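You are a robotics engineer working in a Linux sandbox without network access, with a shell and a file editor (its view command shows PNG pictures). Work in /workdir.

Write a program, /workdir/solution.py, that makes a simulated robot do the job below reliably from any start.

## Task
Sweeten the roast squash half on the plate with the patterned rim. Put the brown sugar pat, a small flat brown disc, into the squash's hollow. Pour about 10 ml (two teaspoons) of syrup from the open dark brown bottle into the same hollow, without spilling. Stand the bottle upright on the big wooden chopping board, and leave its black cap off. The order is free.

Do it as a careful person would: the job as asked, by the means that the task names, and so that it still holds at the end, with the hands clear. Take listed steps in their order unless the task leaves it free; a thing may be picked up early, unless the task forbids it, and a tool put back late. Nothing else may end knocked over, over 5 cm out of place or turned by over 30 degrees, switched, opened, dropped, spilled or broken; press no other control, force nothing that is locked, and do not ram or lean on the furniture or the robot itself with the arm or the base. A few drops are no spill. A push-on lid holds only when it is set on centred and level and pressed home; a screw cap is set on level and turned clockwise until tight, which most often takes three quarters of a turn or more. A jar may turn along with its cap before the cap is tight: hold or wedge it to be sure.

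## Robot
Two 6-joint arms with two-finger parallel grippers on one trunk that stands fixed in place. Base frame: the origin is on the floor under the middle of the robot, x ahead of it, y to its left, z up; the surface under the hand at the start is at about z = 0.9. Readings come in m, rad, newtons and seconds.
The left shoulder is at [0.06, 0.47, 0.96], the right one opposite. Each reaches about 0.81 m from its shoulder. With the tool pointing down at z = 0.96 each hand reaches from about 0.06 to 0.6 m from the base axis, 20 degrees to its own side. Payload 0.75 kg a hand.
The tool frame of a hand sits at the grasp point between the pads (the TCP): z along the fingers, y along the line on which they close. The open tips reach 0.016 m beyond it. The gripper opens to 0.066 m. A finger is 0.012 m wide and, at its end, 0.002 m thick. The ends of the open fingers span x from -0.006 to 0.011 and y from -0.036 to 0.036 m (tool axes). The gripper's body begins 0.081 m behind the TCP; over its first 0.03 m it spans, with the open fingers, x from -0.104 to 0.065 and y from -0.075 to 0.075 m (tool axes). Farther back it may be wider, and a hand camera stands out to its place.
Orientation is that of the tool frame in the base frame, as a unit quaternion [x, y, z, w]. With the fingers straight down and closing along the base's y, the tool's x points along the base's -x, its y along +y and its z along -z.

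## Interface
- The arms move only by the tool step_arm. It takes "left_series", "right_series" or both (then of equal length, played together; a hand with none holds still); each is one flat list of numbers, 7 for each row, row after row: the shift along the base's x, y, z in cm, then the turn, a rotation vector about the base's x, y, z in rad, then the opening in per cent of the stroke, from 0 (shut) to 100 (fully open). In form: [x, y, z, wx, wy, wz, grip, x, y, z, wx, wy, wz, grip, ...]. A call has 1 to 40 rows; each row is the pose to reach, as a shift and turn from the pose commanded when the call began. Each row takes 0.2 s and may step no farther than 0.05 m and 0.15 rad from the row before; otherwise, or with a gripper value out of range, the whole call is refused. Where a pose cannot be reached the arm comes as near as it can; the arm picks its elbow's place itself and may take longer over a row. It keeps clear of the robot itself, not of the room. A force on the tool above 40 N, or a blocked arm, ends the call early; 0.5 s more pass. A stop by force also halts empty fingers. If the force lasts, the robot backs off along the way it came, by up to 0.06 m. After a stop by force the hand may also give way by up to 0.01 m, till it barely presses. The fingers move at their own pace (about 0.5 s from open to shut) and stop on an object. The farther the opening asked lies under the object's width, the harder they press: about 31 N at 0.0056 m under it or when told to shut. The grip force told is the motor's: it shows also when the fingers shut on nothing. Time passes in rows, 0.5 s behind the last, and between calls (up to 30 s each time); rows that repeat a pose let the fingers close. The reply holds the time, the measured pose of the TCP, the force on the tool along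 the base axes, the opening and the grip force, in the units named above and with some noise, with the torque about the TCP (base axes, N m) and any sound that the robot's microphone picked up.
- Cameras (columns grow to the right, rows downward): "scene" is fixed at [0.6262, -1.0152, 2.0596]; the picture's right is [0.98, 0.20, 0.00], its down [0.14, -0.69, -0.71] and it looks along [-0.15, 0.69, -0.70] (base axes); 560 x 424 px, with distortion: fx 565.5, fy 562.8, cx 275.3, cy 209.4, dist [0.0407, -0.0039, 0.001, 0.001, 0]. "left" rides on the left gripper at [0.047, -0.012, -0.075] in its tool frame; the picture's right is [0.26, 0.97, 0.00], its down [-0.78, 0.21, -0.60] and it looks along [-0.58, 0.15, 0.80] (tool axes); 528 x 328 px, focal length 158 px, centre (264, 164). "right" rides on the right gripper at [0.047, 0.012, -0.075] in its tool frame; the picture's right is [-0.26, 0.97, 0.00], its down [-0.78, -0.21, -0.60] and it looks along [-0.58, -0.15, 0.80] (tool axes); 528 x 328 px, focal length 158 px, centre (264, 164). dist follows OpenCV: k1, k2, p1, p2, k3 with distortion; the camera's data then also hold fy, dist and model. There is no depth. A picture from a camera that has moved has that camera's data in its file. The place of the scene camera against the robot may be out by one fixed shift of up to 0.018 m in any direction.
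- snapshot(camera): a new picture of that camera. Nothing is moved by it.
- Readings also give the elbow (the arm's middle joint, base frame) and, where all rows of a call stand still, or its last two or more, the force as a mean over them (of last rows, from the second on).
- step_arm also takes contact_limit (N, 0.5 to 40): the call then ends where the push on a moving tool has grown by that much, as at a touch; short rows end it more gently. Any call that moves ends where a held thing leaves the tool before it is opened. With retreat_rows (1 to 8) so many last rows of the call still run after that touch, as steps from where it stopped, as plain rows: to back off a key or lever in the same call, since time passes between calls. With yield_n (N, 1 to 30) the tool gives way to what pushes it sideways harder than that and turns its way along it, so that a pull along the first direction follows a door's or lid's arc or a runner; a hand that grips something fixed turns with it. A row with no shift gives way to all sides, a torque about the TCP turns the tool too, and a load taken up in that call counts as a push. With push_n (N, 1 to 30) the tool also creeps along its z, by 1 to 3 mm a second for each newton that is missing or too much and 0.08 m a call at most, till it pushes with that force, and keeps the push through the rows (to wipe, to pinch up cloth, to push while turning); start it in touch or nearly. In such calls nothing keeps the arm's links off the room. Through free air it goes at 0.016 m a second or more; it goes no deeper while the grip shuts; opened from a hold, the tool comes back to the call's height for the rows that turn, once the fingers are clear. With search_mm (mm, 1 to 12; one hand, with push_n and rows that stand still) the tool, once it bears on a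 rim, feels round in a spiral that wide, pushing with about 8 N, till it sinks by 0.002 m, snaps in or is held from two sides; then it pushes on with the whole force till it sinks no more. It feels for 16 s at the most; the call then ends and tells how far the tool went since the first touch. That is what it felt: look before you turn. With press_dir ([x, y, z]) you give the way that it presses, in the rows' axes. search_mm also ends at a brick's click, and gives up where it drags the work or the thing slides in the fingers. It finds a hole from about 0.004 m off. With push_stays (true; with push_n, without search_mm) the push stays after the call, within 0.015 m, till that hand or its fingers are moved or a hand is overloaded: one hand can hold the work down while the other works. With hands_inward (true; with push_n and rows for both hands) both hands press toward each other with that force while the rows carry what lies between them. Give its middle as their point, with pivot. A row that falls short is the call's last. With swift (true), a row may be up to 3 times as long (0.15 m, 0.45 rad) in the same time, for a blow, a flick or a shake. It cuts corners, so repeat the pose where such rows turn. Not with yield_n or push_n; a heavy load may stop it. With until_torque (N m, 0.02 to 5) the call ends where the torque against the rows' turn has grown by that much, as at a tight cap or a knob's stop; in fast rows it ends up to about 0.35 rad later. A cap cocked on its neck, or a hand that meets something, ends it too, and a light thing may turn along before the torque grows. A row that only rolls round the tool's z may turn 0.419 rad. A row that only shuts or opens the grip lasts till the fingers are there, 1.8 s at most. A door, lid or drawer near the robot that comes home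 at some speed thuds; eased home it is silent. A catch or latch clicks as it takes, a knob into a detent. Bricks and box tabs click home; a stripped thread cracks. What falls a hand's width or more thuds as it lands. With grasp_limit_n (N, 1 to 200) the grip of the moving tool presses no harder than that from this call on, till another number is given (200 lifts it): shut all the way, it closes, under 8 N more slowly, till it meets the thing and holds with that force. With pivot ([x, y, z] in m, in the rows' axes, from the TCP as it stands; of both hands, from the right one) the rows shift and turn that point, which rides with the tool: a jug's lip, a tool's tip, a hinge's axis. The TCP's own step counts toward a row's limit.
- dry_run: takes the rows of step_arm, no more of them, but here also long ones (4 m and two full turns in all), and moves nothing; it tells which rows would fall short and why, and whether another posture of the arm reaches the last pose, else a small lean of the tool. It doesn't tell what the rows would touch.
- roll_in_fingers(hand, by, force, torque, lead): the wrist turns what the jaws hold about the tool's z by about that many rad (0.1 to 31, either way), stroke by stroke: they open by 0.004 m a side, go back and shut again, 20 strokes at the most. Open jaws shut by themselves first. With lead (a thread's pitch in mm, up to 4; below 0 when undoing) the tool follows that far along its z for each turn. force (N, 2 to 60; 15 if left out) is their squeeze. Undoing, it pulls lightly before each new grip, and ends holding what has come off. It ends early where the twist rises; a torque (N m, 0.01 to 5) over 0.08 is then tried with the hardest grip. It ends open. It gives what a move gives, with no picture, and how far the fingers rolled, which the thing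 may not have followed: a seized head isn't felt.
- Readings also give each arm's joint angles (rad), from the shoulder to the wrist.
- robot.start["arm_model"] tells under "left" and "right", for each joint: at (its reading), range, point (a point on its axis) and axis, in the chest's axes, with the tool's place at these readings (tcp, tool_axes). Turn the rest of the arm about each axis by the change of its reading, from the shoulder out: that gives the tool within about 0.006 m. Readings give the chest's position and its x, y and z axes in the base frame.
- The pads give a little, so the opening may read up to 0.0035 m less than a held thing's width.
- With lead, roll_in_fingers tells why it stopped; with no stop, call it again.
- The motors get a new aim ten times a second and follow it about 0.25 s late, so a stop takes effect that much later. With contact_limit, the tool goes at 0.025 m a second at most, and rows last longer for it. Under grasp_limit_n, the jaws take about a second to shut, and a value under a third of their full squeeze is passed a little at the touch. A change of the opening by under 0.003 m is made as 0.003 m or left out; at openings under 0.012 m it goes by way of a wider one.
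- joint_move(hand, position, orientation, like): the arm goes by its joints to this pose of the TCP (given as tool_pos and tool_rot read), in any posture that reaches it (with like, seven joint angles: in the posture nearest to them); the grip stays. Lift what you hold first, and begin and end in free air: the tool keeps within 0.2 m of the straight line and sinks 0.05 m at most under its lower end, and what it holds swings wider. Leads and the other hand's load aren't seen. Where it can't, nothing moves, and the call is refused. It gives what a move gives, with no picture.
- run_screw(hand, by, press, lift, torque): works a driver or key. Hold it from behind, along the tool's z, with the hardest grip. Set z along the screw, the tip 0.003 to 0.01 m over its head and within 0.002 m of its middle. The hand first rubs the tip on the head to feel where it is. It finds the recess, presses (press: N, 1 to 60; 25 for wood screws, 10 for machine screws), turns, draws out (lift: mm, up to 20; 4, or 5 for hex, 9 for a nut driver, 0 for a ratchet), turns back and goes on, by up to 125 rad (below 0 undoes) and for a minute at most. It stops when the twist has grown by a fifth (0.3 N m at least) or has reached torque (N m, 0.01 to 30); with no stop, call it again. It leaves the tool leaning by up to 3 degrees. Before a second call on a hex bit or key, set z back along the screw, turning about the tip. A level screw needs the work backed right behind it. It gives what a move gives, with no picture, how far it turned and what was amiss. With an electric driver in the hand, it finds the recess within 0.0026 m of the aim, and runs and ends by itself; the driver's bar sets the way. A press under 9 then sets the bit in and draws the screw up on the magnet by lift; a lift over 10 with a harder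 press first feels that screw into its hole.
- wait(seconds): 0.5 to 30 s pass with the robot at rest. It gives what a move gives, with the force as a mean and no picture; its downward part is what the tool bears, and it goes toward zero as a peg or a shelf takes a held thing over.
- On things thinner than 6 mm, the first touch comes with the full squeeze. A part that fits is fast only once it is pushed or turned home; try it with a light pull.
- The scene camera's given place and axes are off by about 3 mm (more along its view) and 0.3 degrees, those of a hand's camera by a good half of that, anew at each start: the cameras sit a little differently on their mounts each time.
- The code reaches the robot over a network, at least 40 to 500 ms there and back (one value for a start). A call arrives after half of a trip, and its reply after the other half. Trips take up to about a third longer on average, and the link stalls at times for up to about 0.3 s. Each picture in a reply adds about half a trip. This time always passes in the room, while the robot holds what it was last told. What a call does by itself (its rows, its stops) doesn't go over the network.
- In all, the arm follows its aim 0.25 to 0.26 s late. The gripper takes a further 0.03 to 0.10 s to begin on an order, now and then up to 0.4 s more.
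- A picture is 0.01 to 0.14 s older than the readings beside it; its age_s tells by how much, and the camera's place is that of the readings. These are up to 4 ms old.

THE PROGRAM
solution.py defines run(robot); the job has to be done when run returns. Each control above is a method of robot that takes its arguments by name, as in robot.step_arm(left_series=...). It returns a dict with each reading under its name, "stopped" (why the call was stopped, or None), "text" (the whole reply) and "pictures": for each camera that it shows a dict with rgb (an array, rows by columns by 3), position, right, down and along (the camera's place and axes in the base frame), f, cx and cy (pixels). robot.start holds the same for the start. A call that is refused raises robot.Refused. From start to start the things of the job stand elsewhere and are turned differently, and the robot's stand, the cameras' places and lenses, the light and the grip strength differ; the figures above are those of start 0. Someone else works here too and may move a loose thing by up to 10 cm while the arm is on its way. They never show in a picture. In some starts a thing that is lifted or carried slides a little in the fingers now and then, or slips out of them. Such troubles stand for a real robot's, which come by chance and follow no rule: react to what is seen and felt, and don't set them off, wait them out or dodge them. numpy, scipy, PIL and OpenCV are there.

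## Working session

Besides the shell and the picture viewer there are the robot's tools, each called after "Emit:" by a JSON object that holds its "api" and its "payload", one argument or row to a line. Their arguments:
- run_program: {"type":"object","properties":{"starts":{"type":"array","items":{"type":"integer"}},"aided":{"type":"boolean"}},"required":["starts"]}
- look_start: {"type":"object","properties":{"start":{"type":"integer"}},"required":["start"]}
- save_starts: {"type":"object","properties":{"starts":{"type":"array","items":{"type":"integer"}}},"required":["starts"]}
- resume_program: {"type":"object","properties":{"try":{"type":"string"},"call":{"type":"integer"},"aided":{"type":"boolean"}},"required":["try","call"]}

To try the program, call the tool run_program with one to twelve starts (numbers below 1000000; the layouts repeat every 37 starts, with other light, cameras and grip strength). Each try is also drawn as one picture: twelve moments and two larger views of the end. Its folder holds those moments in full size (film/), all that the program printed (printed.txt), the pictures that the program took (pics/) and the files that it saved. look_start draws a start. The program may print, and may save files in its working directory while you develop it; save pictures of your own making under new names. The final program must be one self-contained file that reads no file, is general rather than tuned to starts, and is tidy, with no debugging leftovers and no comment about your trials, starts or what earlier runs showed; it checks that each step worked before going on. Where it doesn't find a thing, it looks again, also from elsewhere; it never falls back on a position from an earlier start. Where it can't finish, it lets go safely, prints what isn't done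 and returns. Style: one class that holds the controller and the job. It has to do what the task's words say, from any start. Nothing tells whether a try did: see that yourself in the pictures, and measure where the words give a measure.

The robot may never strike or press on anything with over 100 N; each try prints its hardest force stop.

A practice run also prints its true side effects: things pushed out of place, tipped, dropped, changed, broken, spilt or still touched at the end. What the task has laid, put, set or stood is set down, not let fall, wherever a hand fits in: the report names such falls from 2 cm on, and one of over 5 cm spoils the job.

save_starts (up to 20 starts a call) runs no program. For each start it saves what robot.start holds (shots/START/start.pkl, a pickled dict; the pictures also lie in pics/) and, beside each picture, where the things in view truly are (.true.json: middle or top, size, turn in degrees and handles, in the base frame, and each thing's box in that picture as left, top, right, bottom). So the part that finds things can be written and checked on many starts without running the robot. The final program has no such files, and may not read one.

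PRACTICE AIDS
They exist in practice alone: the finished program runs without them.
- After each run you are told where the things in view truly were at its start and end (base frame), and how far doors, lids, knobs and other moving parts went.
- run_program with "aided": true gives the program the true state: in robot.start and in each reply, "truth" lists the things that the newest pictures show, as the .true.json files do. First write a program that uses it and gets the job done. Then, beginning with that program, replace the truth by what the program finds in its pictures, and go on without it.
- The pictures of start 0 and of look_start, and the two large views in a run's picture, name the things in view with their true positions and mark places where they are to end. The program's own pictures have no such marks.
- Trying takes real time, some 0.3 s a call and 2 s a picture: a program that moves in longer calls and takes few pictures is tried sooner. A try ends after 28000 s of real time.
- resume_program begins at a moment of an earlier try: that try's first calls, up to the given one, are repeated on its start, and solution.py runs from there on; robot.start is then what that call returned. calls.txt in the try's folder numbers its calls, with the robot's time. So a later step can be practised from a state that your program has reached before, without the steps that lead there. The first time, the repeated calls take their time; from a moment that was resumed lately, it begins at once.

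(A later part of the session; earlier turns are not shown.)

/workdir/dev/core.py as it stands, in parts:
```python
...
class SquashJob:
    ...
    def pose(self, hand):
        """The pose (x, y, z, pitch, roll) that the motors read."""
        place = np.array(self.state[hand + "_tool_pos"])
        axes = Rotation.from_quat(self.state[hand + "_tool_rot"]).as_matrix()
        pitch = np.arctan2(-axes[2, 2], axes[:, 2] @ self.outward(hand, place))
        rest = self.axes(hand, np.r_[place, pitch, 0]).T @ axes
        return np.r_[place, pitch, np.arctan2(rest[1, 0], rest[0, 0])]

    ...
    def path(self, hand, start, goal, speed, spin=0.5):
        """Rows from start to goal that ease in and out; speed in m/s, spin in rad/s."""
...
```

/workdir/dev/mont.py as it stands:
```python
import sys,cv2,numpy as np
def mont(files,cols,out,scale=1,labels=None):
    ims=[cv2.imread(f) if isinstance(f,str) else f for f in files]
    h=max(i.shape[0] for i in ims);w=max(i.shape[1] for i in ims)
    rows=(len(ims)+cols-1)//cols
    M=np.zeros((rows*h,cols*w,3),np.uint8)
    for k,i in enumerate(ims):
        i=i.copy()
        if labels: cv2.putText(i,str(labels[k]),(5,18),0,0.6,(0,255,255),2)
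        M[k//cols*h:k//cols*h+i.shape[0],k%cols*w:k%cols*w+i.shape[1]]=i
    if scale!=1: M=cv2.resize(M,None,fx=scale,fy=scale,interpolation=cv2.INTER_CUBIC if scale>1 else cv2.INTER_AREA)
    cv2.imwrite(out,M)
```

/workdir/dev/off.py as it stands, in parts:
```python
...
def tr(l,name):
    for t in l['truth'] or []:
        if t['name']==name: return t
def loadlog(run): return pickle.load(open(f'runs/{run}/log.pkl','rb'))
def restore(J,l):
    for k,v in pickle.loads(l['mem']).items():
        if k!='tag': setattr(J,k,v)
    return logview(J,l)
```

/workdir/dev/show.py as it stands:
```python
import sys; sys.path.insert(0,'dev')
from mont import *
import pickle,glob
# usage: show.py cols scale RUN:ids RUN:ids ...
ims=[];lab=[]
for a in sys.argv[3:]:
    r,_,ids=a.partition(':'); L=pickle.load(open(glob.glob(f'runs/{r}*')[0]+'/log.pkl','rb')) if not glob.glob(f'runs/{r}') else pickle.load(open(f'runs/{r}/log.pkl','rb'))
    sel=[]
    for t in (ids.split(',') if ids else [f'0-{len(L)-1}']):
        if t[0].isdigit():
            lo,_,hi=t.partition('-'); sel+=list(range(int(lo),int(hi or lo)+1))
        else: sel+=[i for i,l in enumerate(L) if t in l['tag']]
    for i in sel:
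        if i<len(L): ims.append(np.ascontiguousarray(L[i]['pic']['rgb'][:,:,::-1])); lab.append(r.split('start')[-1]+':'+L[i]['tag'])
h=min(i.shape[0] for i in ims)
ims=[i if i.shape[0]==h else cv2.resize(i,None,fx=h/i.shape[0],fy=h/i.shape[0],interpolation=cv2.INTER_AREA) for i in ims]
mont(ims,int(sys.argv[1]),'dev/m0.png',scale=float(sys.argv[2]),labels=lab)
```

Emit:
{"api": "run_program", "payload": {
  "starts": [5,3,12,13,19],
  "aided": true
}}

```text
start 5: the program ran to its end; ended at 204 s after 186 calls; force stops 0; side effects: none; picture: runs/029_start5/film.png
truly, at the start (base frame, m): brown sugar pat middle [0.446, -0.347, 0.905], turned -149.0 degrees; squash top [0.41, -0.05, 0.919], turned -90.0 degrees; maple syrup bottle middle [0.455, 0.193, 0.975], turned 116.0 degrees; roast squash half middle [0.406, -0.057, 0.927], turned -90.0 degrees; butcher block board middle [0.739, 0.483, 0.919], turned 91.0 degrees; patterned plate middle [0.41, -0.05, 0.913], turned -90.0 degrees; syrup bottle cap middle [0.45, 0.3, 0.909], turned -90.0 degrees; sign card middle [0.566, 0.338, 0.938], turned 90.0 degrees; mug middle [0.66, -0.11, 0.947], turned 110.0 degrees
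truly, at the end (base frame, m): squash top [0.408, -0.05, 0.919], turned -90.0 degrees; maple syrup bottle middle [0.676, 0.295, 1.013], turned 134.0 degrees; roast squash half middle [0.404, -0.058, 0.927], turned -90.0 degrees; butcher block board middle [0.739, 0.483, 0.919], turned 91.0 degrees; pepper mill plunger middle [0.542, 0.493, 1.13], slid to -0.0 (shut 0.0, open 0.016); pepper mill barrel middle [0.542, 0.493, 1.064], turned 91.0 degrees; mill crank middle [0.587, 0.463, 1.061], turned to 0.0 degrees (shut 0.0, open 360.0); steel pepper mill middle [0.542, 0.493, 0.982], turned 91.0 degrees; mill hatch middle [0.607, 0.471, 1.016], turned to 0.0 degrees (shut 0.0, open 40.0); chrome crank mill middle [0.602, 0.495, 0.995], turned 13.0 degrees; syrup bottle cap middle [0.45, 0.3, 0.909], turned -90.0 degrees; sign card middle [0.566, 0.338, 0.938], turned 90.0 degrees; cinnamon stick middle [0.543, 0.741, 0.942], turned 85.0 degrees; cinnamon stick middle [0.562, 0.738, 0.942], turned 90.0 degrees; cinnamon stick middle [0.581, 0.736, 0.942], turned 95.0 degrees; patterned plate middle [0.41, -0.05, 0.913], turned -90.0 degrees
truly, parts that move: pepper mill plunger slides from 0 (shut) to 16 (open) mm: -0 at the start, -0 to -0 on the way, -0 at the end; mill crank turns from 0 (shut) to 360 (open) degrees: 0 at the start, 0 to 0 on the way, 0 at the end; mill hatch turns from 0 (shut) to 40 (open) degrees: 0 at the start, 0 to 0 on the way, 0 at the end; top baking cabinet drawer slides from 0 (shut) to 475 (open) mm: 0 at the start, 0 to 0 on the way, 0 at the end; second baking cabinet drawer slides from 0 (shut) to 475 (open) mm: 0 at the start, 0 to 0 on the way, 0 at the end; dial turns from 0 (shut) to 355 (open) degrees: 0 at the start, 0 to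 0 on the way, 0 at the end; kitchen scale tare button slides from 0 (shut) to 2 (open) mm: -0 at the start, -0 to -0 on the way, -0 at the end; kettle switch turns from 0 (shut) to 14 (open) degrees: 0 at the start, 0 to 0 on the way, 0 at the end

start 3: the program ran to its end; ended at 310 s after 320 calls; force stops 3, the hardest at 40 N; side effects: none; picture: runs/029_start3/film.png
truly, at the start (base frame, m): brown sugar pat middle [0.259, -0.376, 0.905], turned -138.0 degrees; squash top [0.41, -0.15, 0.919], turned -90.0 degrees; maple syrup bottle middle [0.378, 0.108, 0.975], turned 90.0 degrees; roast squash half middle [0.406, -0.157, 0.927], turned -90.0 degrees; butcher block board middle [0.782, 0.398, 0.919], turned 85.0 degrees; patterned plate middle [0.41, -0.15, 0.913], turned -90.0 degrees; syrup bottle cap middle [0.45, 0.2, 0.909], turned -90.0 degrees; sign card middle [0.595, 0.271, 0.938], turned 84.0 degrees
truly, at the end (base frame, m): squash top [0.401, -0.137, 0.919], turned -66.0 degrees; maple syrup bottle middle [0.704, 0.194, 1.013], turned 114.0 degrees; roast squash half middle [0.4, -0.145, 0.927], turned -66.0 degrees; butcher block board middle [0.782, 0.398, 0.919], turned 85.0 degrees; pepper mill plunger middle [0.587, 0.428, 1.13], slid to -0.0 (shut 0.0, open 0.016); pepper mill barrel middle [0.587, 0.428, 1.064], turned 85.0 degrees; mill crank middle [0.628, 0.394, 1.061], turned to 0.0 degrees (shut 0.0, open 360.0); steel pepper mill middle [0.587, 0.428, 0.982], turned 85.0 degrees; mill hatch middle [0.65, 0.399, 1.016], turned to 0.0 degrees (shut 0.0, open 40.0); patterned plate middle [0.41, -0.15, 0.913], turned -90.0 degrees; chrome crank mill middle [0.647, 0.423, 0.995], turned 7.0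 degrees; syrup bottle cap middle [0.45, 0.2, 0.909], turned -90.0 degrees; sign card middle [0.595, 0.271, 0.938], turned 84.0 degrees; cinnamon stick middle [0.65, 0.665, 0.942], turned 89.0 degrees; tongs middle [0.686, -0.32, 0.915], turned 0.0 degrees
truly, parts that move: pepper mill plunger slides from 0 (shut) to 16 (open) mm: -0 at the start, -0 to -0 on the way, -0 at the end; mill crank turns from 0 (shut) to 360 (open) degrees: 0 at the start, 0 to 0 on the way, 0 at the end; mill hatch turns from 0 (shut) to 40 (open) degrees: 0 at the start, 0 to 0 on the way, 0 at the end; top baking cabinet drawer slides from 0 (shut) to 475 (open) mm: 0 at the start, 0 to 0 on the way, 0 at the end; second baking cabinet drawer slides from 0 (shut) to 475 (open) mm: 0 at the start, 0 to 0 on the way, 0 at the end; dial turns from 0 (shut) to 355 (open) degrees: 0 at the start, 0 to 0 on the way, 0 at the end; kitchen scale tare button slides from 0 (shut) to 2 (open) mm: -0 at the start, -0 to -0 on the way, -0 at the end; kettle switch turns from 0 (shut) to 14 (open) degrees: 0 at the start, 0 to 0 on the way, 0 at the end

start 12: the program ran to its end; ended at 281 s after 222 calls; force stops 0; side effects: sugar pat was dropped, not set down; sugar pat doesn't lie flat; brown sugar pat was let fall 12 cm into its place; picture: runs/029_start12/film.png
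truly, at the start (base frame, m): brown sugar pat middle [0.284, -0.262, 0.905], turned 104.0 degrees; squash top [0.41, -0.05, 0.919], turned -90.0 degrees; maple syrup bottle middle [0.432, 0.229, 0.975], turned -173.0 degrees; roast squash half middle [0.406, -0.057, 0.927], turned -90.0 degrees; butcher block board middle [0.803, 0.495, 0.919], turned 4.0 degrees; syrup bottle cap middle [0.45, 0.3, 0.909], turned -90.0 degrees; patterned plate middle [0.41, -0.05, 0.913], turned -90.0 degrees; top baking cabinet drawer middle [0.477, -0.42, 0.779], slid to 0.0 (shut 0.0, open 0.475)
truly, at the end (base frame, m): squash top [0.407, -0.054, 0.919], turned -84.0 degrees; maple syrup bottle middle [0.627, 0.42, 1.013], turned -155.0 degrees; roast squash half middle [0.404, -0.062, 0.927], turned -84.0 degrees; butcher block board middle [0.803, 0.495, 0.919], turned 4.0 degrees; syrup bottle cap middle [0.45, 0.3, 0.909], turned -90.0 degrees; top baking cabinet drawer middle [0.477, -0.42, 0.779], slid to 0.0 (shut 0.0, open 0.475); patterned plate middle [0.41, -0.05, 0.913], turned -90.0 degrees
truly, parts that move: top baking cabinet drawer slides from 0 (shut) to 475 (open) mm: 0 at the start, 0 to 0 on the way, 0 at the end; dial turns from 0 (shut) to 355 (open) degrees: 0 at the start, 0 to 0 on the way, 0 at the end; kitchen scale tare button slides from 0 (shut) to 2 (open) mm: -0 at the start, -0 to -0 on the way, -0 at the end; kettle switch turns from 0 (shut) to 14 (open) degrees: 0 at the start, 0 to 0 on the way, 0 at the end; mill hatch turns from 0 (shut) to 40 (open) degrees: 0 at the start, 0 to 0 on the way, 0 at the end; mill crank turns from 0 (shut) to 360 (open) degrees: 0 at the start, 0 to 0 on the way, 0 at the end; pepper mill plunger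 slides from 0 (shut) to 16 (open) mm: -0 at the start, -0 to -0 on the way, -0 at the end

start 13: the program ran to its end; ended at 166 s after 167 calls; force stops 0; side effects: none; picture: runs/029_start13/film.png
truly, at the start (base frame, m): brown sugar pat middle [0.486, -0.265, 0.905], turned 72.0 degrees; squash top [0.41, -0.05, 0.919], turned -90.0 degrees; maple syrup bottle middle [0.371, 0.22, 0.975], turned -165.0 degrees; roast squash half middle [0.406, -0.057, 0.927], turned -90.0 degrees; butcher block board middle [0.787, 0.448, 0.919], turned 180.0 degrees; patterned plate middle [0.41, -0.05, 0.913], turned -90.0 degrees; syrup bottle cap middle [0.45, 0.3, 0.909], turned -90.0 degrees; cinnamon stick middle [0.525, 0.257, 0.942], turned 174.0 degrees; cinnamon stick middle [0.528, 0.276, 0.942], turned 179.0 degrees; cinnamon stick middle [0.531, 0.295, 0.942], turned -176.0 degrees; whole nutmeg middle [0.529, 0.356, 0.949], turned 168.0 degrees; nutmeg dish middle [0.529, 0.368, 0.949], turned 180.0 degrees; whole nutmeg middle [0.529, 0.38, 0.949], turned -172.0 degrees; tasting spoon middle [0.532, 0.493, 0.945], turned -87.0 degrees; mug middle [0.66, -0.11, 0.947], turned 110.0 degrees
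truly, at the end (base frame, m): squash top [0.41, -0.05, 0.919], turned -90.0 degrees; maple syrup bottle middle [0.629, 0.488, 1.013], turned -127.0 degrees; roast squash half middle [0.406, -0.057, 0.927], turned -90.0 degrees; butcher block board middle [0.787, 0.448, 0.919], turned 180.0 degrees; tasting spoon middle [0.532, 0.493, 0.945], turned -87.0 degrees; whole nutmeg middle [0.529, 0.38, 0.949], turned -172.0 degrees; nutmeg dish middle [0.529, 0.368, 0.949], turned 180.0 degrees; whole nutmeg middle [0.529, 0.356, 0.949], turned 168.0 degrees; steel vanilla cup middle [0.537, 0.608, 0.953], turned 180.0 degrees; syrup bottle cap middle [0.45, 0.3, 0.909], turned -90.0 degrees; cinnamon stick middle [0.531, 0.295, 0.942], turned -176.0 degrees; cinnamon stick middle [0.528, 0.276, 0.942], turned 179.0 degrees; cinnamon stick middle [0.525, 0.257, 0.942], turned 174.0 degrees; patterned plate middle [0.41, -0.05, 0.913], turned -90.0 degrees
truly, parts that move: top baking cabinet drawer slides from 0 (shut) to 475 (open) mm: 0 at the start, 0 to 0 on the way, 0 at the end; dial turns from 0 (shut) to 355 (open) degrees: 0 at the start, 0 to 0 on the way, 0 at the end; mill hatch turns from 0 (shut) to 40 (open) degrees: 0 at the start, 0 to 0 on the way, 0 at the end; mill crank turns from 0 (shut) to 360 (open) degrees: 0 at the start, 0 to 0 on the way, 0 at the end

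start 19: the program ran to its end; ended at 495 s after 355 calls; force stops 0; side effects: sugar pat was dropped, not set down; brown sugar pat was let fall 6 cm into its place; picture: runs/029_start19/film.png
truly, at the start (base frame, m): brown sugar pat middle [0.303, -0.321, 0.905], turned 86.0 degrees; squash top [0.41, -0.05, 0.919], turned -90.0 degrees; maple syrup bottle middle [0.478, 0.167, 0.975], turned 85.0 degrees; roast squash half middle [0.406, -0.057, 0.927], turned -90.0 degrees; butcher block board middle [0.774, 0.483, 0.919], turned -90.0 degrees; patterned plate middle [0.41, -0.05, 0.913], turned -90.0 degrees; syrup bottle cap middle [0.45, 0.3, 0.909], turned -90.0 degrees; steel vanilla cup middle [0.615, 0.232, 0.953], turned -90.0 degrees; mug middle [0.66, -0.11, 0.947], turned 110.0 degrees
truly, at the end (base frame, m): brown sugar pat middle [0.398, -0.105, 0.912], turned -28.0 degrees; squash top [0.406, -0.059, 0.919], turned -87.0 degrees; maple syrup bottle middle [0.69, 0.461, 1.013], turned 129.0 degrees; roast squash half middle [0.402, -0.066, 0.927], turned -87.0 degrees; butcher block board middle [0.774, 0.483, 0.919], turned -90.0 degrees; spice grater middle [0.577, 0.575, 0.947], turned -93.0 degrees; cinnamon stick middle [0.603, 0.387, 0.942], turned -148.0 degrees; top baking cabinet drawer middle [0.477, -0.42, 0.779], slid to 0.0 (shut 0.0, open 0.475); patterned plate middle [0.41, -0.05, 0.913], turned -90.0 degrees
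truly, parts that move: top baking cabinet drawer slides from 0 (shut) to 475 (open) mm: 0 at the start, 0 to 0 on the way, 0 at the end; second baking cabinet drawer slides from 0 (shut) to 475 (open) mm: 0 at the start, 0 to 0 on the way, 0 at the end; dial turns from 0 (shut) to 355 (open) degrees: 0 at the start, 0 to 0 on the way, 0 at the end; kitchen scale tare button slides from 0 (shut) to 2 (open) mm: -0 at the start, -0 to -0 on the way, -0 at the end; mill crank turns from 0 (shut) to 360 (open) degrees: 0 at the start, 0 to 0 on the way, 0 at the end; pepper mill plunger slides from 0 (shut) to 16 (open) mm: -0 at the start, -0 to -0 on the way, -0 at the end
Not done: the sugar pat is not in the hollow (the sugar pat was lost from sight).
```

```bash
cd /workdir; python3 dev/rp.py 029 2>&1 | cut -c1-330; for s in 12 19; do echo; grep -v ' spot \| pour \| down \| held ' runs/029_start$s/notes.txt | head -34 | cut -c1-150; done
```

```text
== runs/029_start3 
  pour 83.7:0.5 87.2:0.6 87.7:1.1 88.2:1.9 88.7:2.9 89.2:3.7 89.7:4.9 90.2:6.5 90.7:8.2 68.0:6.6 70.0:6.6 72.0:6.6 74.0:6.6 76.0:6.8 77.6:6.6 78.9:6.8 80.0:6.8 80.9:6.8 81.6:6.8 82.2:6.7 82.7:6.8 83.2:6.7 83.7:6.9 84.2:6.8 84.7:7.1 85.2:7.0 85.7:7.1 86.2:7.3 86.7:7.1 87.2:6.7 87.7:6.9 88.2:7.2 88.7:6.9 89.2:7.2 89.7:6.8 90.2:7.1
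  shut ['0.0168 5.4'] patspot ['1.8187'] spot ['[0.712 0.198 0.938] 0.076 0.1449 0.7065'] stands ['[0.7104 0.1995 0.9311] [0.712 0.198 0.938]']
   [124.6 c128 p51] TROUBLE add_syrup ['stopped in row 3 (left hand): the force on the tool passed its limit at 40 N (the readings are from after the stop); the commanded pose is now the measured one']
   [133.9 c134 p52] TROUBLE add_syrup ['stopped in row 5 (left hand): the force on the tool passed its limit at 40 N (the readings are from after the stop); the commanded pose is now the measured one']
   [166.8 c157 p56] TROUBLE add_syrup ['stopped in row 1 (left hand): the arm was blocked; the commanded pose is now the measured one']
  lip-hollow [  6.  11. 101.] tilt 91 95.7 lean [ 3.4 -1.1  0. ] aim ['[ 0.0082 -0.0016 -0.0103', '[ 0.0078 -0.0043 -0.0111', '[ 0.0065 -0.0021 -0.0097', '[ 0.0042 -0.0029 -0.0071', '[ 0.0092 -0.0019 -0.0036', '[ 0.0049 -0.0034 -0.0102']
  down 16 [ 0.0002 -0.0033 -0.0031 -0.0144 0.0074] 0.012 [27.7, -11.3, 11.2]
== runs/029_start5 
  pour 88.7:0.7 89.2:1.6 89.7:2.7 90.2:4.1 90.7:6.3 88.2:7.8 88.7:8.0 89.2:8.1 89.7:8.3 90.2:8.9 | noise [-0.72] => ['7.967', '9.9704']
  shut ['0.017 4.1'] patspot ['1.8569'] spot ['[0.672 0.274 0.938] 0.076 0.1455 0.6426'] stands ['[0.6768 0.2763 0.9367] [0.672 0.274 0.938]']
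  lip-hollow [  2.   7. 101.] tilt 90 90.3 lean [-5.9  0.9  0. ] aim ['[-0.0125 -0.0114 -0.0026', '[-0.028 -0.0196 0.0001']
  down 15 [ 0.0002 -0.0005 0.0024 -0.0337 0.0044] 0.012 [1.6, -0.2, 10.0]
== runs/029_start12 
  pour 95.2:1.0 95.7:2.5 96.2:3.6 96.7:5.2 97.2:6.6 97.7:9.2 | noise [-0.51] => ['11.34']
  shut ['0.0184 3.1'] patspot ['1.7653'] spot ['[0.66  0.442 0.938] 0.108 0.1451 0.6007'] stands ['[0.6483 0.4282 0.9411] [0.66  0.442 0.938]']
   [45.7 c30 p8] TROUBLE add_pat ["the squash's hollow was lost from sight"]
   [60.7 c40 p11] TROUBLE add_pat ["the squash's hollow was lost from sight"]
   [75.6 c50 p14] TROUBLE add_pat ["the squash's hollow was lost from sight"]
   [88.1 c57 p16] TROUBLE add_pat ['stopped in row 10 (right hand): the held thing left the tool; the commanded pose is now the measured one']
  lip-hollow [ 2.  1. 90.] tilt 92 89.6 lean [-1.9 -2.4  0. ] aim ['[ 0.0134 -0.004 -0.0009', '[ 0.0175 -0.0054 -0.0014']
  down 10 [ 0.0003 -0.0023 0.009 -0.0276 -0.0083] 0.012 [5.6, 1.5, 8.7]
== runs/029_start13 
  pour 88.2:1.4 88.7:2.2 89.2:3.7 89.7:5.3 90.2:6.7 90.7:8.3 | noise [-0.23] => ['10.7887']
  shut ['0.018 4.0'] patspot ['1.9615'] spot ['[0.628 0.502 0.938] 0.0936 0.1712 0.5689'] stands ['[0.6299 0.5055 0.9355] [0.628 0.502 0.938]']
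  lip-hollow [-0.  1. 88.] tilt 91 90.7 lean [1.9 1.5 0. ] aim ['[-0.0041 0.0123 0.0036', '[0.0039 0.0174 0.0042']
  down 11 [ 0.0005 0.0023 0.0051 -0.0253 -0.0066] 0.012 [-0.3, 0.4, 9.7]
== runs/029_start19 Not done: the sugar pat is not in the hollow (the sugar pat was lost from sight).
  pour 76.0:2.3 76.5:1.4 77.0:2.1 77.5:3.5 78.0:4.1 78.5:1.0 79.0:1.0 79.5:0.6 80.0:1.0 80.5:0.9 81.0:1.1 81.5:1.4 82.0:2.5 74.5:0.5 75.5:0.7 76.0:0.8 76.5:0.8 77.0:1.3 77.5:3.0 78.0:4.1 78.5:3.0 79.0:3.1 79.5:5.7 78.0:2.9 79.3:4.0 79.8:0.9 80.7:2.6 81.4:3.2 81.9:2.9 82.4:3.5 82.9:3.3 83.4:3.3 83.9:3.2 84.4:3.4 84.9:3.7 85.4:3.8
  shut ['0.0181 5.7'] patspot ['1.1172', '1.0827', '1.0918', '1.0831'] spot ['[0.692 0.47  0.938] 0.104 0.1712 0.632'] stands ['[0.6936 0.4665 0.9332] [0.692 0.47  0.938]']
   [41.3 c23 p8] TROUBLE add_pat ['stopped in row 5 (right hand): the held thing left the tool; the commanded pose is now the measured one']
   [75.8 c39 p11] TROUBLE add_pat ['the sugar pat was lost from sight']
   [110.3 c57 p14] TROUBLE add_pat ['the sugar pat was lost from sight']
   [145.5 c75 p17] TROUBLE add_pat ['the sugar pat was lost from sight']
   [181.9 c94 p20] TROUBLE add_pat ['the sugar pat was lost from sight']
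   [284.8 c177 p51] TROUBLE add_syrup ['the pool of syrup was lost from sight']
  lip-hollow [-2. -4. 92.] tilt 91 91.0 lean [-0.1  0.1  0. ] aim ['[0.0055 0.0041 0.0005', '[ 0.015 0.0057 -0.0005', '[0.0053 0.003 0.0004', '[ 0.0122 0.0026 -0. ']
  down 16 [-0.0001 0.0015 -0.0008 -0.0347 -0.0074] 0.012 [4.8, -0.2, 10.3]

[5.0 c4 p3] plate scene [ 0.4181 -0.0442  0.906 ] 0.925 222
[11.2 c6 p4] plate right [ 0.4185 -0.0635  0.8872] 0.9641 161
[11.2 c6 p4] hollow [ 0.4096 -0.043   0.916 ] 0.7708 37 0.0003 35 48
[14.9 c8 p5] pat 0 [ 0.2875 -0.2641  0.9   ] 0.0088
[16.7 c10 p6] pat 1 [ 0.2866 -0.265   0.9   ] 0.0012
[21.3 c15 p7] pat 2 [ 0.2865 -0.2655  0.9   ] 0.0005
[28.5 c19 p7] touch stopped in row 13 (right hand) 0.9231 0.9132 0.914 [0.6, 1.2, 1.5]
[30.2 c20 p7] touch stopped in row 4 (right hand): 0.9132 0.9133 0.914 [3.2, 2.3, -0.4]
[34.1 c22 p7] shut 0.0184 3.1
[45.7 c30 p8] plate right [ 0.411  -0.0521  0.8945] 0.9268 76
[45.7 c30 p8] hollow [ 0.4155 -0.0589  0.9187] 0.4286 6 0.001 22 24
[45.7 c30 p8] hollow [0.3356 0.0096 0.9187] 0.3111 14 -0.0004 3 40
[45.7 c30 p8] TROUBLE add_pat ["the squash's hollow was lost from sight"]
[50.5 c34 p9] plate scene [ 0.4179 -0.0447  0.9075] 0.6333 152
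[54.3 c36 p10] plate right [ 0.4108 -0.05    0.8891] 0.9739 112
[54.3 c36 p10] hollow [ 0.4067 -0.0454  0.9154] 1.0 10 -0.0005 17 17
[54.3 c36 p10] hollow [ 0.4067 -0.0454  0.9154] 1.0 10 -0.0005 17 17
[60.7 c40 p11] plate right [ 0.4108 -0.0515  0.8947] 0.9398 78
[60.7 c40 p11] hollow [ 0.4153 -0.0584  0.9189] 0.375 6 0.0014 21 22
[60.7 c40 p11] hollow [0.3354 0.0106 0.9189] 0.3095 13 -0.0005 4 39
[60.7 c40 p11] TROUBLE add_pat ["the squash's hollow was lost from sight"]
[65.5 c44 p12] plate scene [ 0.4181 -0.0444  0.9066] 0.6333 152
[69.3 c46 p13] plate right [ 0.4095 -0.049   0.8894] 0.9695 127
[69.3 c46 p13] hollow [ 0.4011 -0.0306  0.9159] 0.3125 5 0.0005 12 18
[69.3 c46 p13] hollow [ 0.4457 -0.0079  0.9159] 0.2121 7 0.0009 2 38
[75.6 c50 p14] plate right [ 0.4109 -0.0517  0.895 ] 0.9146 75
[75.6 c50 p14] hollow [ 0.4201 -0.0634  0.9192] 0.2667 4 0.0005 21 21
[75.6 c50 p14] hollow [ 0.4201 -0.0634  0.9192] 0.2667 4 0.0005 21 21
[75.6 c50 p14] TROUBLE add_pat ["the squash's hollow was lost from sight"]
[80.3 c54 p15] plate scene [ 0.4179 -0.0447  0.9073] 0.625 150
[84.2 c56 p16] plate right [ 0.4102 -0.049   0.8895] 0.9769 127
[84.2 c56 p16] hollow [ 0.4064 -0.041   0.9158] 0.3077 4 -0.0003 14 19
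[84.2 c56 p16] hollow [0.364  0.0358 0.9158] 0.3846 10 0.0009 12 32
[108.3 c68 p17] plate right [ 0.4036 -0.0391  0.8914] 0.9711 168

[4.9 c4 p3] plate scene [0.5345 0.0815 0.9017] 0.2 48
[8.2 c6 p4] plate right [ 0.4163 -0.0539  0.8942] 0.9698 225
[13.3 c8 p5] plate right [ 0.4088 -0.0486  0.8987] 0.9818 162
[13.3 c8 p5] hollow [ 0.4115 -0.0493  0.9236] 0.875 42 0.0004 37 48
[17.9 c10 p6] pat 0 [ 0.3049 -0.3236  0.9   ] 0.0156
[19.8 c12 p7] pat 1 [ 0.3043 -0.3238  0.9   ] 0.0007
[22.6 c15 p8] pat 2 [ 0.3036 -0.3233  0.9   ] 0.0008
[27.8 c17 p8] touch stopped in row 10 (right hand) 0.924 0.9161 0.9145 [1.4, -0.8, -3.5]
[29.1 c18 p8] touch stopped in row 2 (right hand): 0.9161 0.9162 0.9145 [1.9, -1.1, -1.7]
[33.4 c20 p8] shut 0.0181 5.7
[62.5 c33 p9] plate right [ 0.4077 -0.0472  0.8999] 0.9535 164
[62.5 c33 p9] hollow [ 0.4085 -0.0482  0.924 ] 0.7917 38 -0.0005 36 48
[62.5 c33 p9] patspot 1.1172
[75.8 c39 p11] TROUBLE add_pat ['the sugar pat was lost from sight']
[97.4 c51 p12] plate right [ 0.4081 -0.0474  0.8999] 0.9598 167
[97.4 c51 p12] hollow [ 0.4086 -0.0482  0.9239] 0.8125 39 -0.0006 36 48
[97.4 c51 p12] patspot 1.0827
[110.3 c57 p14] TROUBLE add_pat ['the sugar pat was lost from sight']
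[132.2 c69 p15] plate right [ 0.4081 -0.0474  0.8998] 0.9655 168
[132.2 c69 p15] hollow [ 0.4087 -0.0483  0.9238] 0.7917 38 -0.0005 36 48
[132.2 c69 p15] patspot 1.0918
[145.5 c75 p17] TROUBLE add_pat ['the sugar pat was lost from sight']
[167.2 c87 p18] plate right [ 0.4081 -0.0473  0.8998] 0.954 166
[167.2 c87 p18] hollow [ 0.4086 -0.048   0.9238] 0.7917 38 -0.0006 36 48
[167.2 c87 p18] patspot 1.0831
[181.9 c94 p20] TROUBLE add_pat ['the sugar pat was lost from sight']
[198.2 c105 p21] boardspot [0.704 0.482 0.938] 0.1072 0.1799 0.6441
[207.3 c110 p24] bottle 0 [0.4778 0.1681 0.8965] [-0.0012 -0.0123  0.0068] 0.0107 [1.4551 0.7303 0.    ]
[214.6 c116 p25] bottle 1 [0.492  0.1759 0.9029] [-0.0128 -0.0055 -0.0099] 0.0116 [-0.0582 -2.6817  0.    ]
[220.1 c120 p26] bottle 2 [0.4895 0.1767 0.9007] [ 0.0038 -0.0004  0.0021] 0.0018 [ 0.1252 -0.5677  0.    ]
[223.4 c123 p27] bottle 3 [0.4894 0.177  0.9009] [ 0.002   0.0003 -0.0007] 0.0014 [0.4032 0.7399 0.    ]
[225.5 c125 p28] bottle 4 [0.4885 0.1772 0.9012] [ 0.0004 -0.001   0.0001] 0.0006 [0.3865 0.893  0.    ]
[239.9 c132 p30] plate right [ 0.408  -0.0477  0.8997] 0.9598 167
[239.9 c132 p30] hollow [ 0.4084 -0.0488  0.9236] 0.7917 38 -0.0005 36 48
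```

```bash
cd /workdir; python3 dev/show.py 4 0.9 029_start12:7,8,10,11,13,16,17 029_start19:3,8,9,10,11; sed -n 14,26p runs/029_start19/calls.txt | tr '\n' ';'; python3 - <<'E'
import sys; sys.path.insert(0,'dev')
from off import *
J=SquashJob.__new__(SquashJob)
for r in('029_start12','029_start19'):
  for l in loadlog(r)[7:18]:
    t=tr(l,'brown sugar pat'); s=tr(l,'squash'); restore(J,l); print(l['tag'],J.pose('right').round(3),l['last']['right_gripper_width'],l['last']['right_grasp_force'],t and (t['centre'],t['tilt']),s and s['top'])
E
```

```text
14 22.6 s step_arm;15 22.9 s snapshot;16 24.9 s step_arm;17 27.8 s step_arm;18 29.1 s step_arm;19 30.1 s step_arm;20 33.4 s step_arm;21 35.4 s step_arm;22 38.8 s step_arm;23 41.3 s step_arm;24 43.8 s step_arm;25 45.5 s step_arm;26 47.9 s step_arm;7take_pat [ 0.282 -0.273  0.931  1.335  2.966] 0.066 0.1 ([0.284, -0.262, 0.905], 0) [0.41, -0.05, 0.919]
8lay_pat [ 0.406 -0.051  0.966  1.335  2.965] 0.0184 2.4 ([0.409, -0.036, 0.96], 1) [0.41, -0.05, 0.919]
9seek [ 0.406 -0.052  0.986  1.346  2.964] 0.0184 3.4 ([0.409, -0.036, 0.98], 1) [0.41, -0.05, 0.919]
10find_squash [ 0.345 -0.127  1.104  0.601  2.963] 0.0184 3.2 ([0.352, -0.116, 1.114], 43) [0.41, -0.05, 0.919]
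11lay_pat [ 0.405 -0.049  0.971  1.322  2.969] 0.0184 2.5 ([0.408, -0.034, 0.965], 2) [0.41, -0.05, 0.919]
12seek [ 0.406 -0.048  0.989  1.326  2.969] 0.0184 3.2 ([0.409, -0.033, 0.982], 2) [0.41, -0.05, 0.919]
13find_squash [ 0.344 -0.125  1.087  0.633  2.965] 0.0184 3.7 ([0.351, -0.114, 1.096], 41) [0.41, -0.05, 0.919]
14lay_pat [ 0.405 -0.05   0.972  1.328  2.964] 0.0184 2.9 ([0.408, -0.035, 0.965], 2) [0.41, -0.05, 0.919]
15seek [ 0.405 -0.049  0.986  1.328  2.964] 0.0184 3.3 ([0.408, -0.034, 0.98], 1) [0.41, -0.05, 0.919]
16find_squash [ 0.343 -0.127  1.088  0.63   2.971] 0.0184 2.7 ([0.35, -0.115, 1.098], 42) [0.41, -0.05, 0.919]
17watch_hollow [ 0.361 -0.095  0.978  0.604  2.968] 0.066 0.1 ([0.409, -0.044, 0.924], 8) [0.41, -0.05, 0.919]
7take_pat [ 0.296 -0.331  0.962  1.347  2.965] 0.0659 0.1 ([0.303, -0.321, 0.905], 0) [0.41, -0.05, 0.919]
8take_pat [ 0.298 -0.327  0.934  1.318  2.973] 0.0659 0.1 ([0.303, -0.321, 0.905], 0) [0.41, -0.05, 0.919]
9watch_hollow [ 0.364 -0.102  0.987  0.601  2.962] 0.0659 0.1 ([0.398, -0.105, 0.912], 0) [0.41, -0.05, 0.919]
10seek [ 0.298 -0.402  1.138  1.108  2.964] 0.0659 0.0 ([0.398, -0.105, 0.912], 0) [0.41, -0.05, 0.919]
11take_pat [ 0.416 -0.09   1.011  1.337  2.968] 0.0659 0.1 ([0.398, -0.105, 0.912], 0) [0.41, -0.05, 0.919]
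12watch_hollow [ 0.361 -0.1    0.987  0.599  2.97 ] 0.0659 0.0 ([0.398, -0.105, 0.912], 0) [0.41, -0.05, 0.919]
13seek [ 0.295 -0.4    1.138  1.108  2.97 ] 0.0659 0.0 ([0.398, -0.105, 0.912], 0) [0.41, -0.05, 0.919]
14take_pat [ 0.414 -0.091  1.012  1.337  2.967] 0.0659 0.0 ([0.398, -0.105, 0.912], 0) [0.41, -0.05, 0.919]
15watch_hollow [ 0.361 -0.1    0.987  0.599  2.964] 0.0659 0.0 ([0.398, -0.105, 0.912], 0) [0.41, -0.05, 0.919]
16seek [ 0.297 -0.402  1.139  1.104  2.965] 0.0659 0.0 ([0.398, -0.105, 0.912], 0) [0.41, -0.05, 0.919]
17take_pat [ 0.415 -0.091  1.012  1.334  2.966] 0.0659 0.0 ([0.398, -0.105, 0.912], 0) [0.41, -0.05, 0.919]
```

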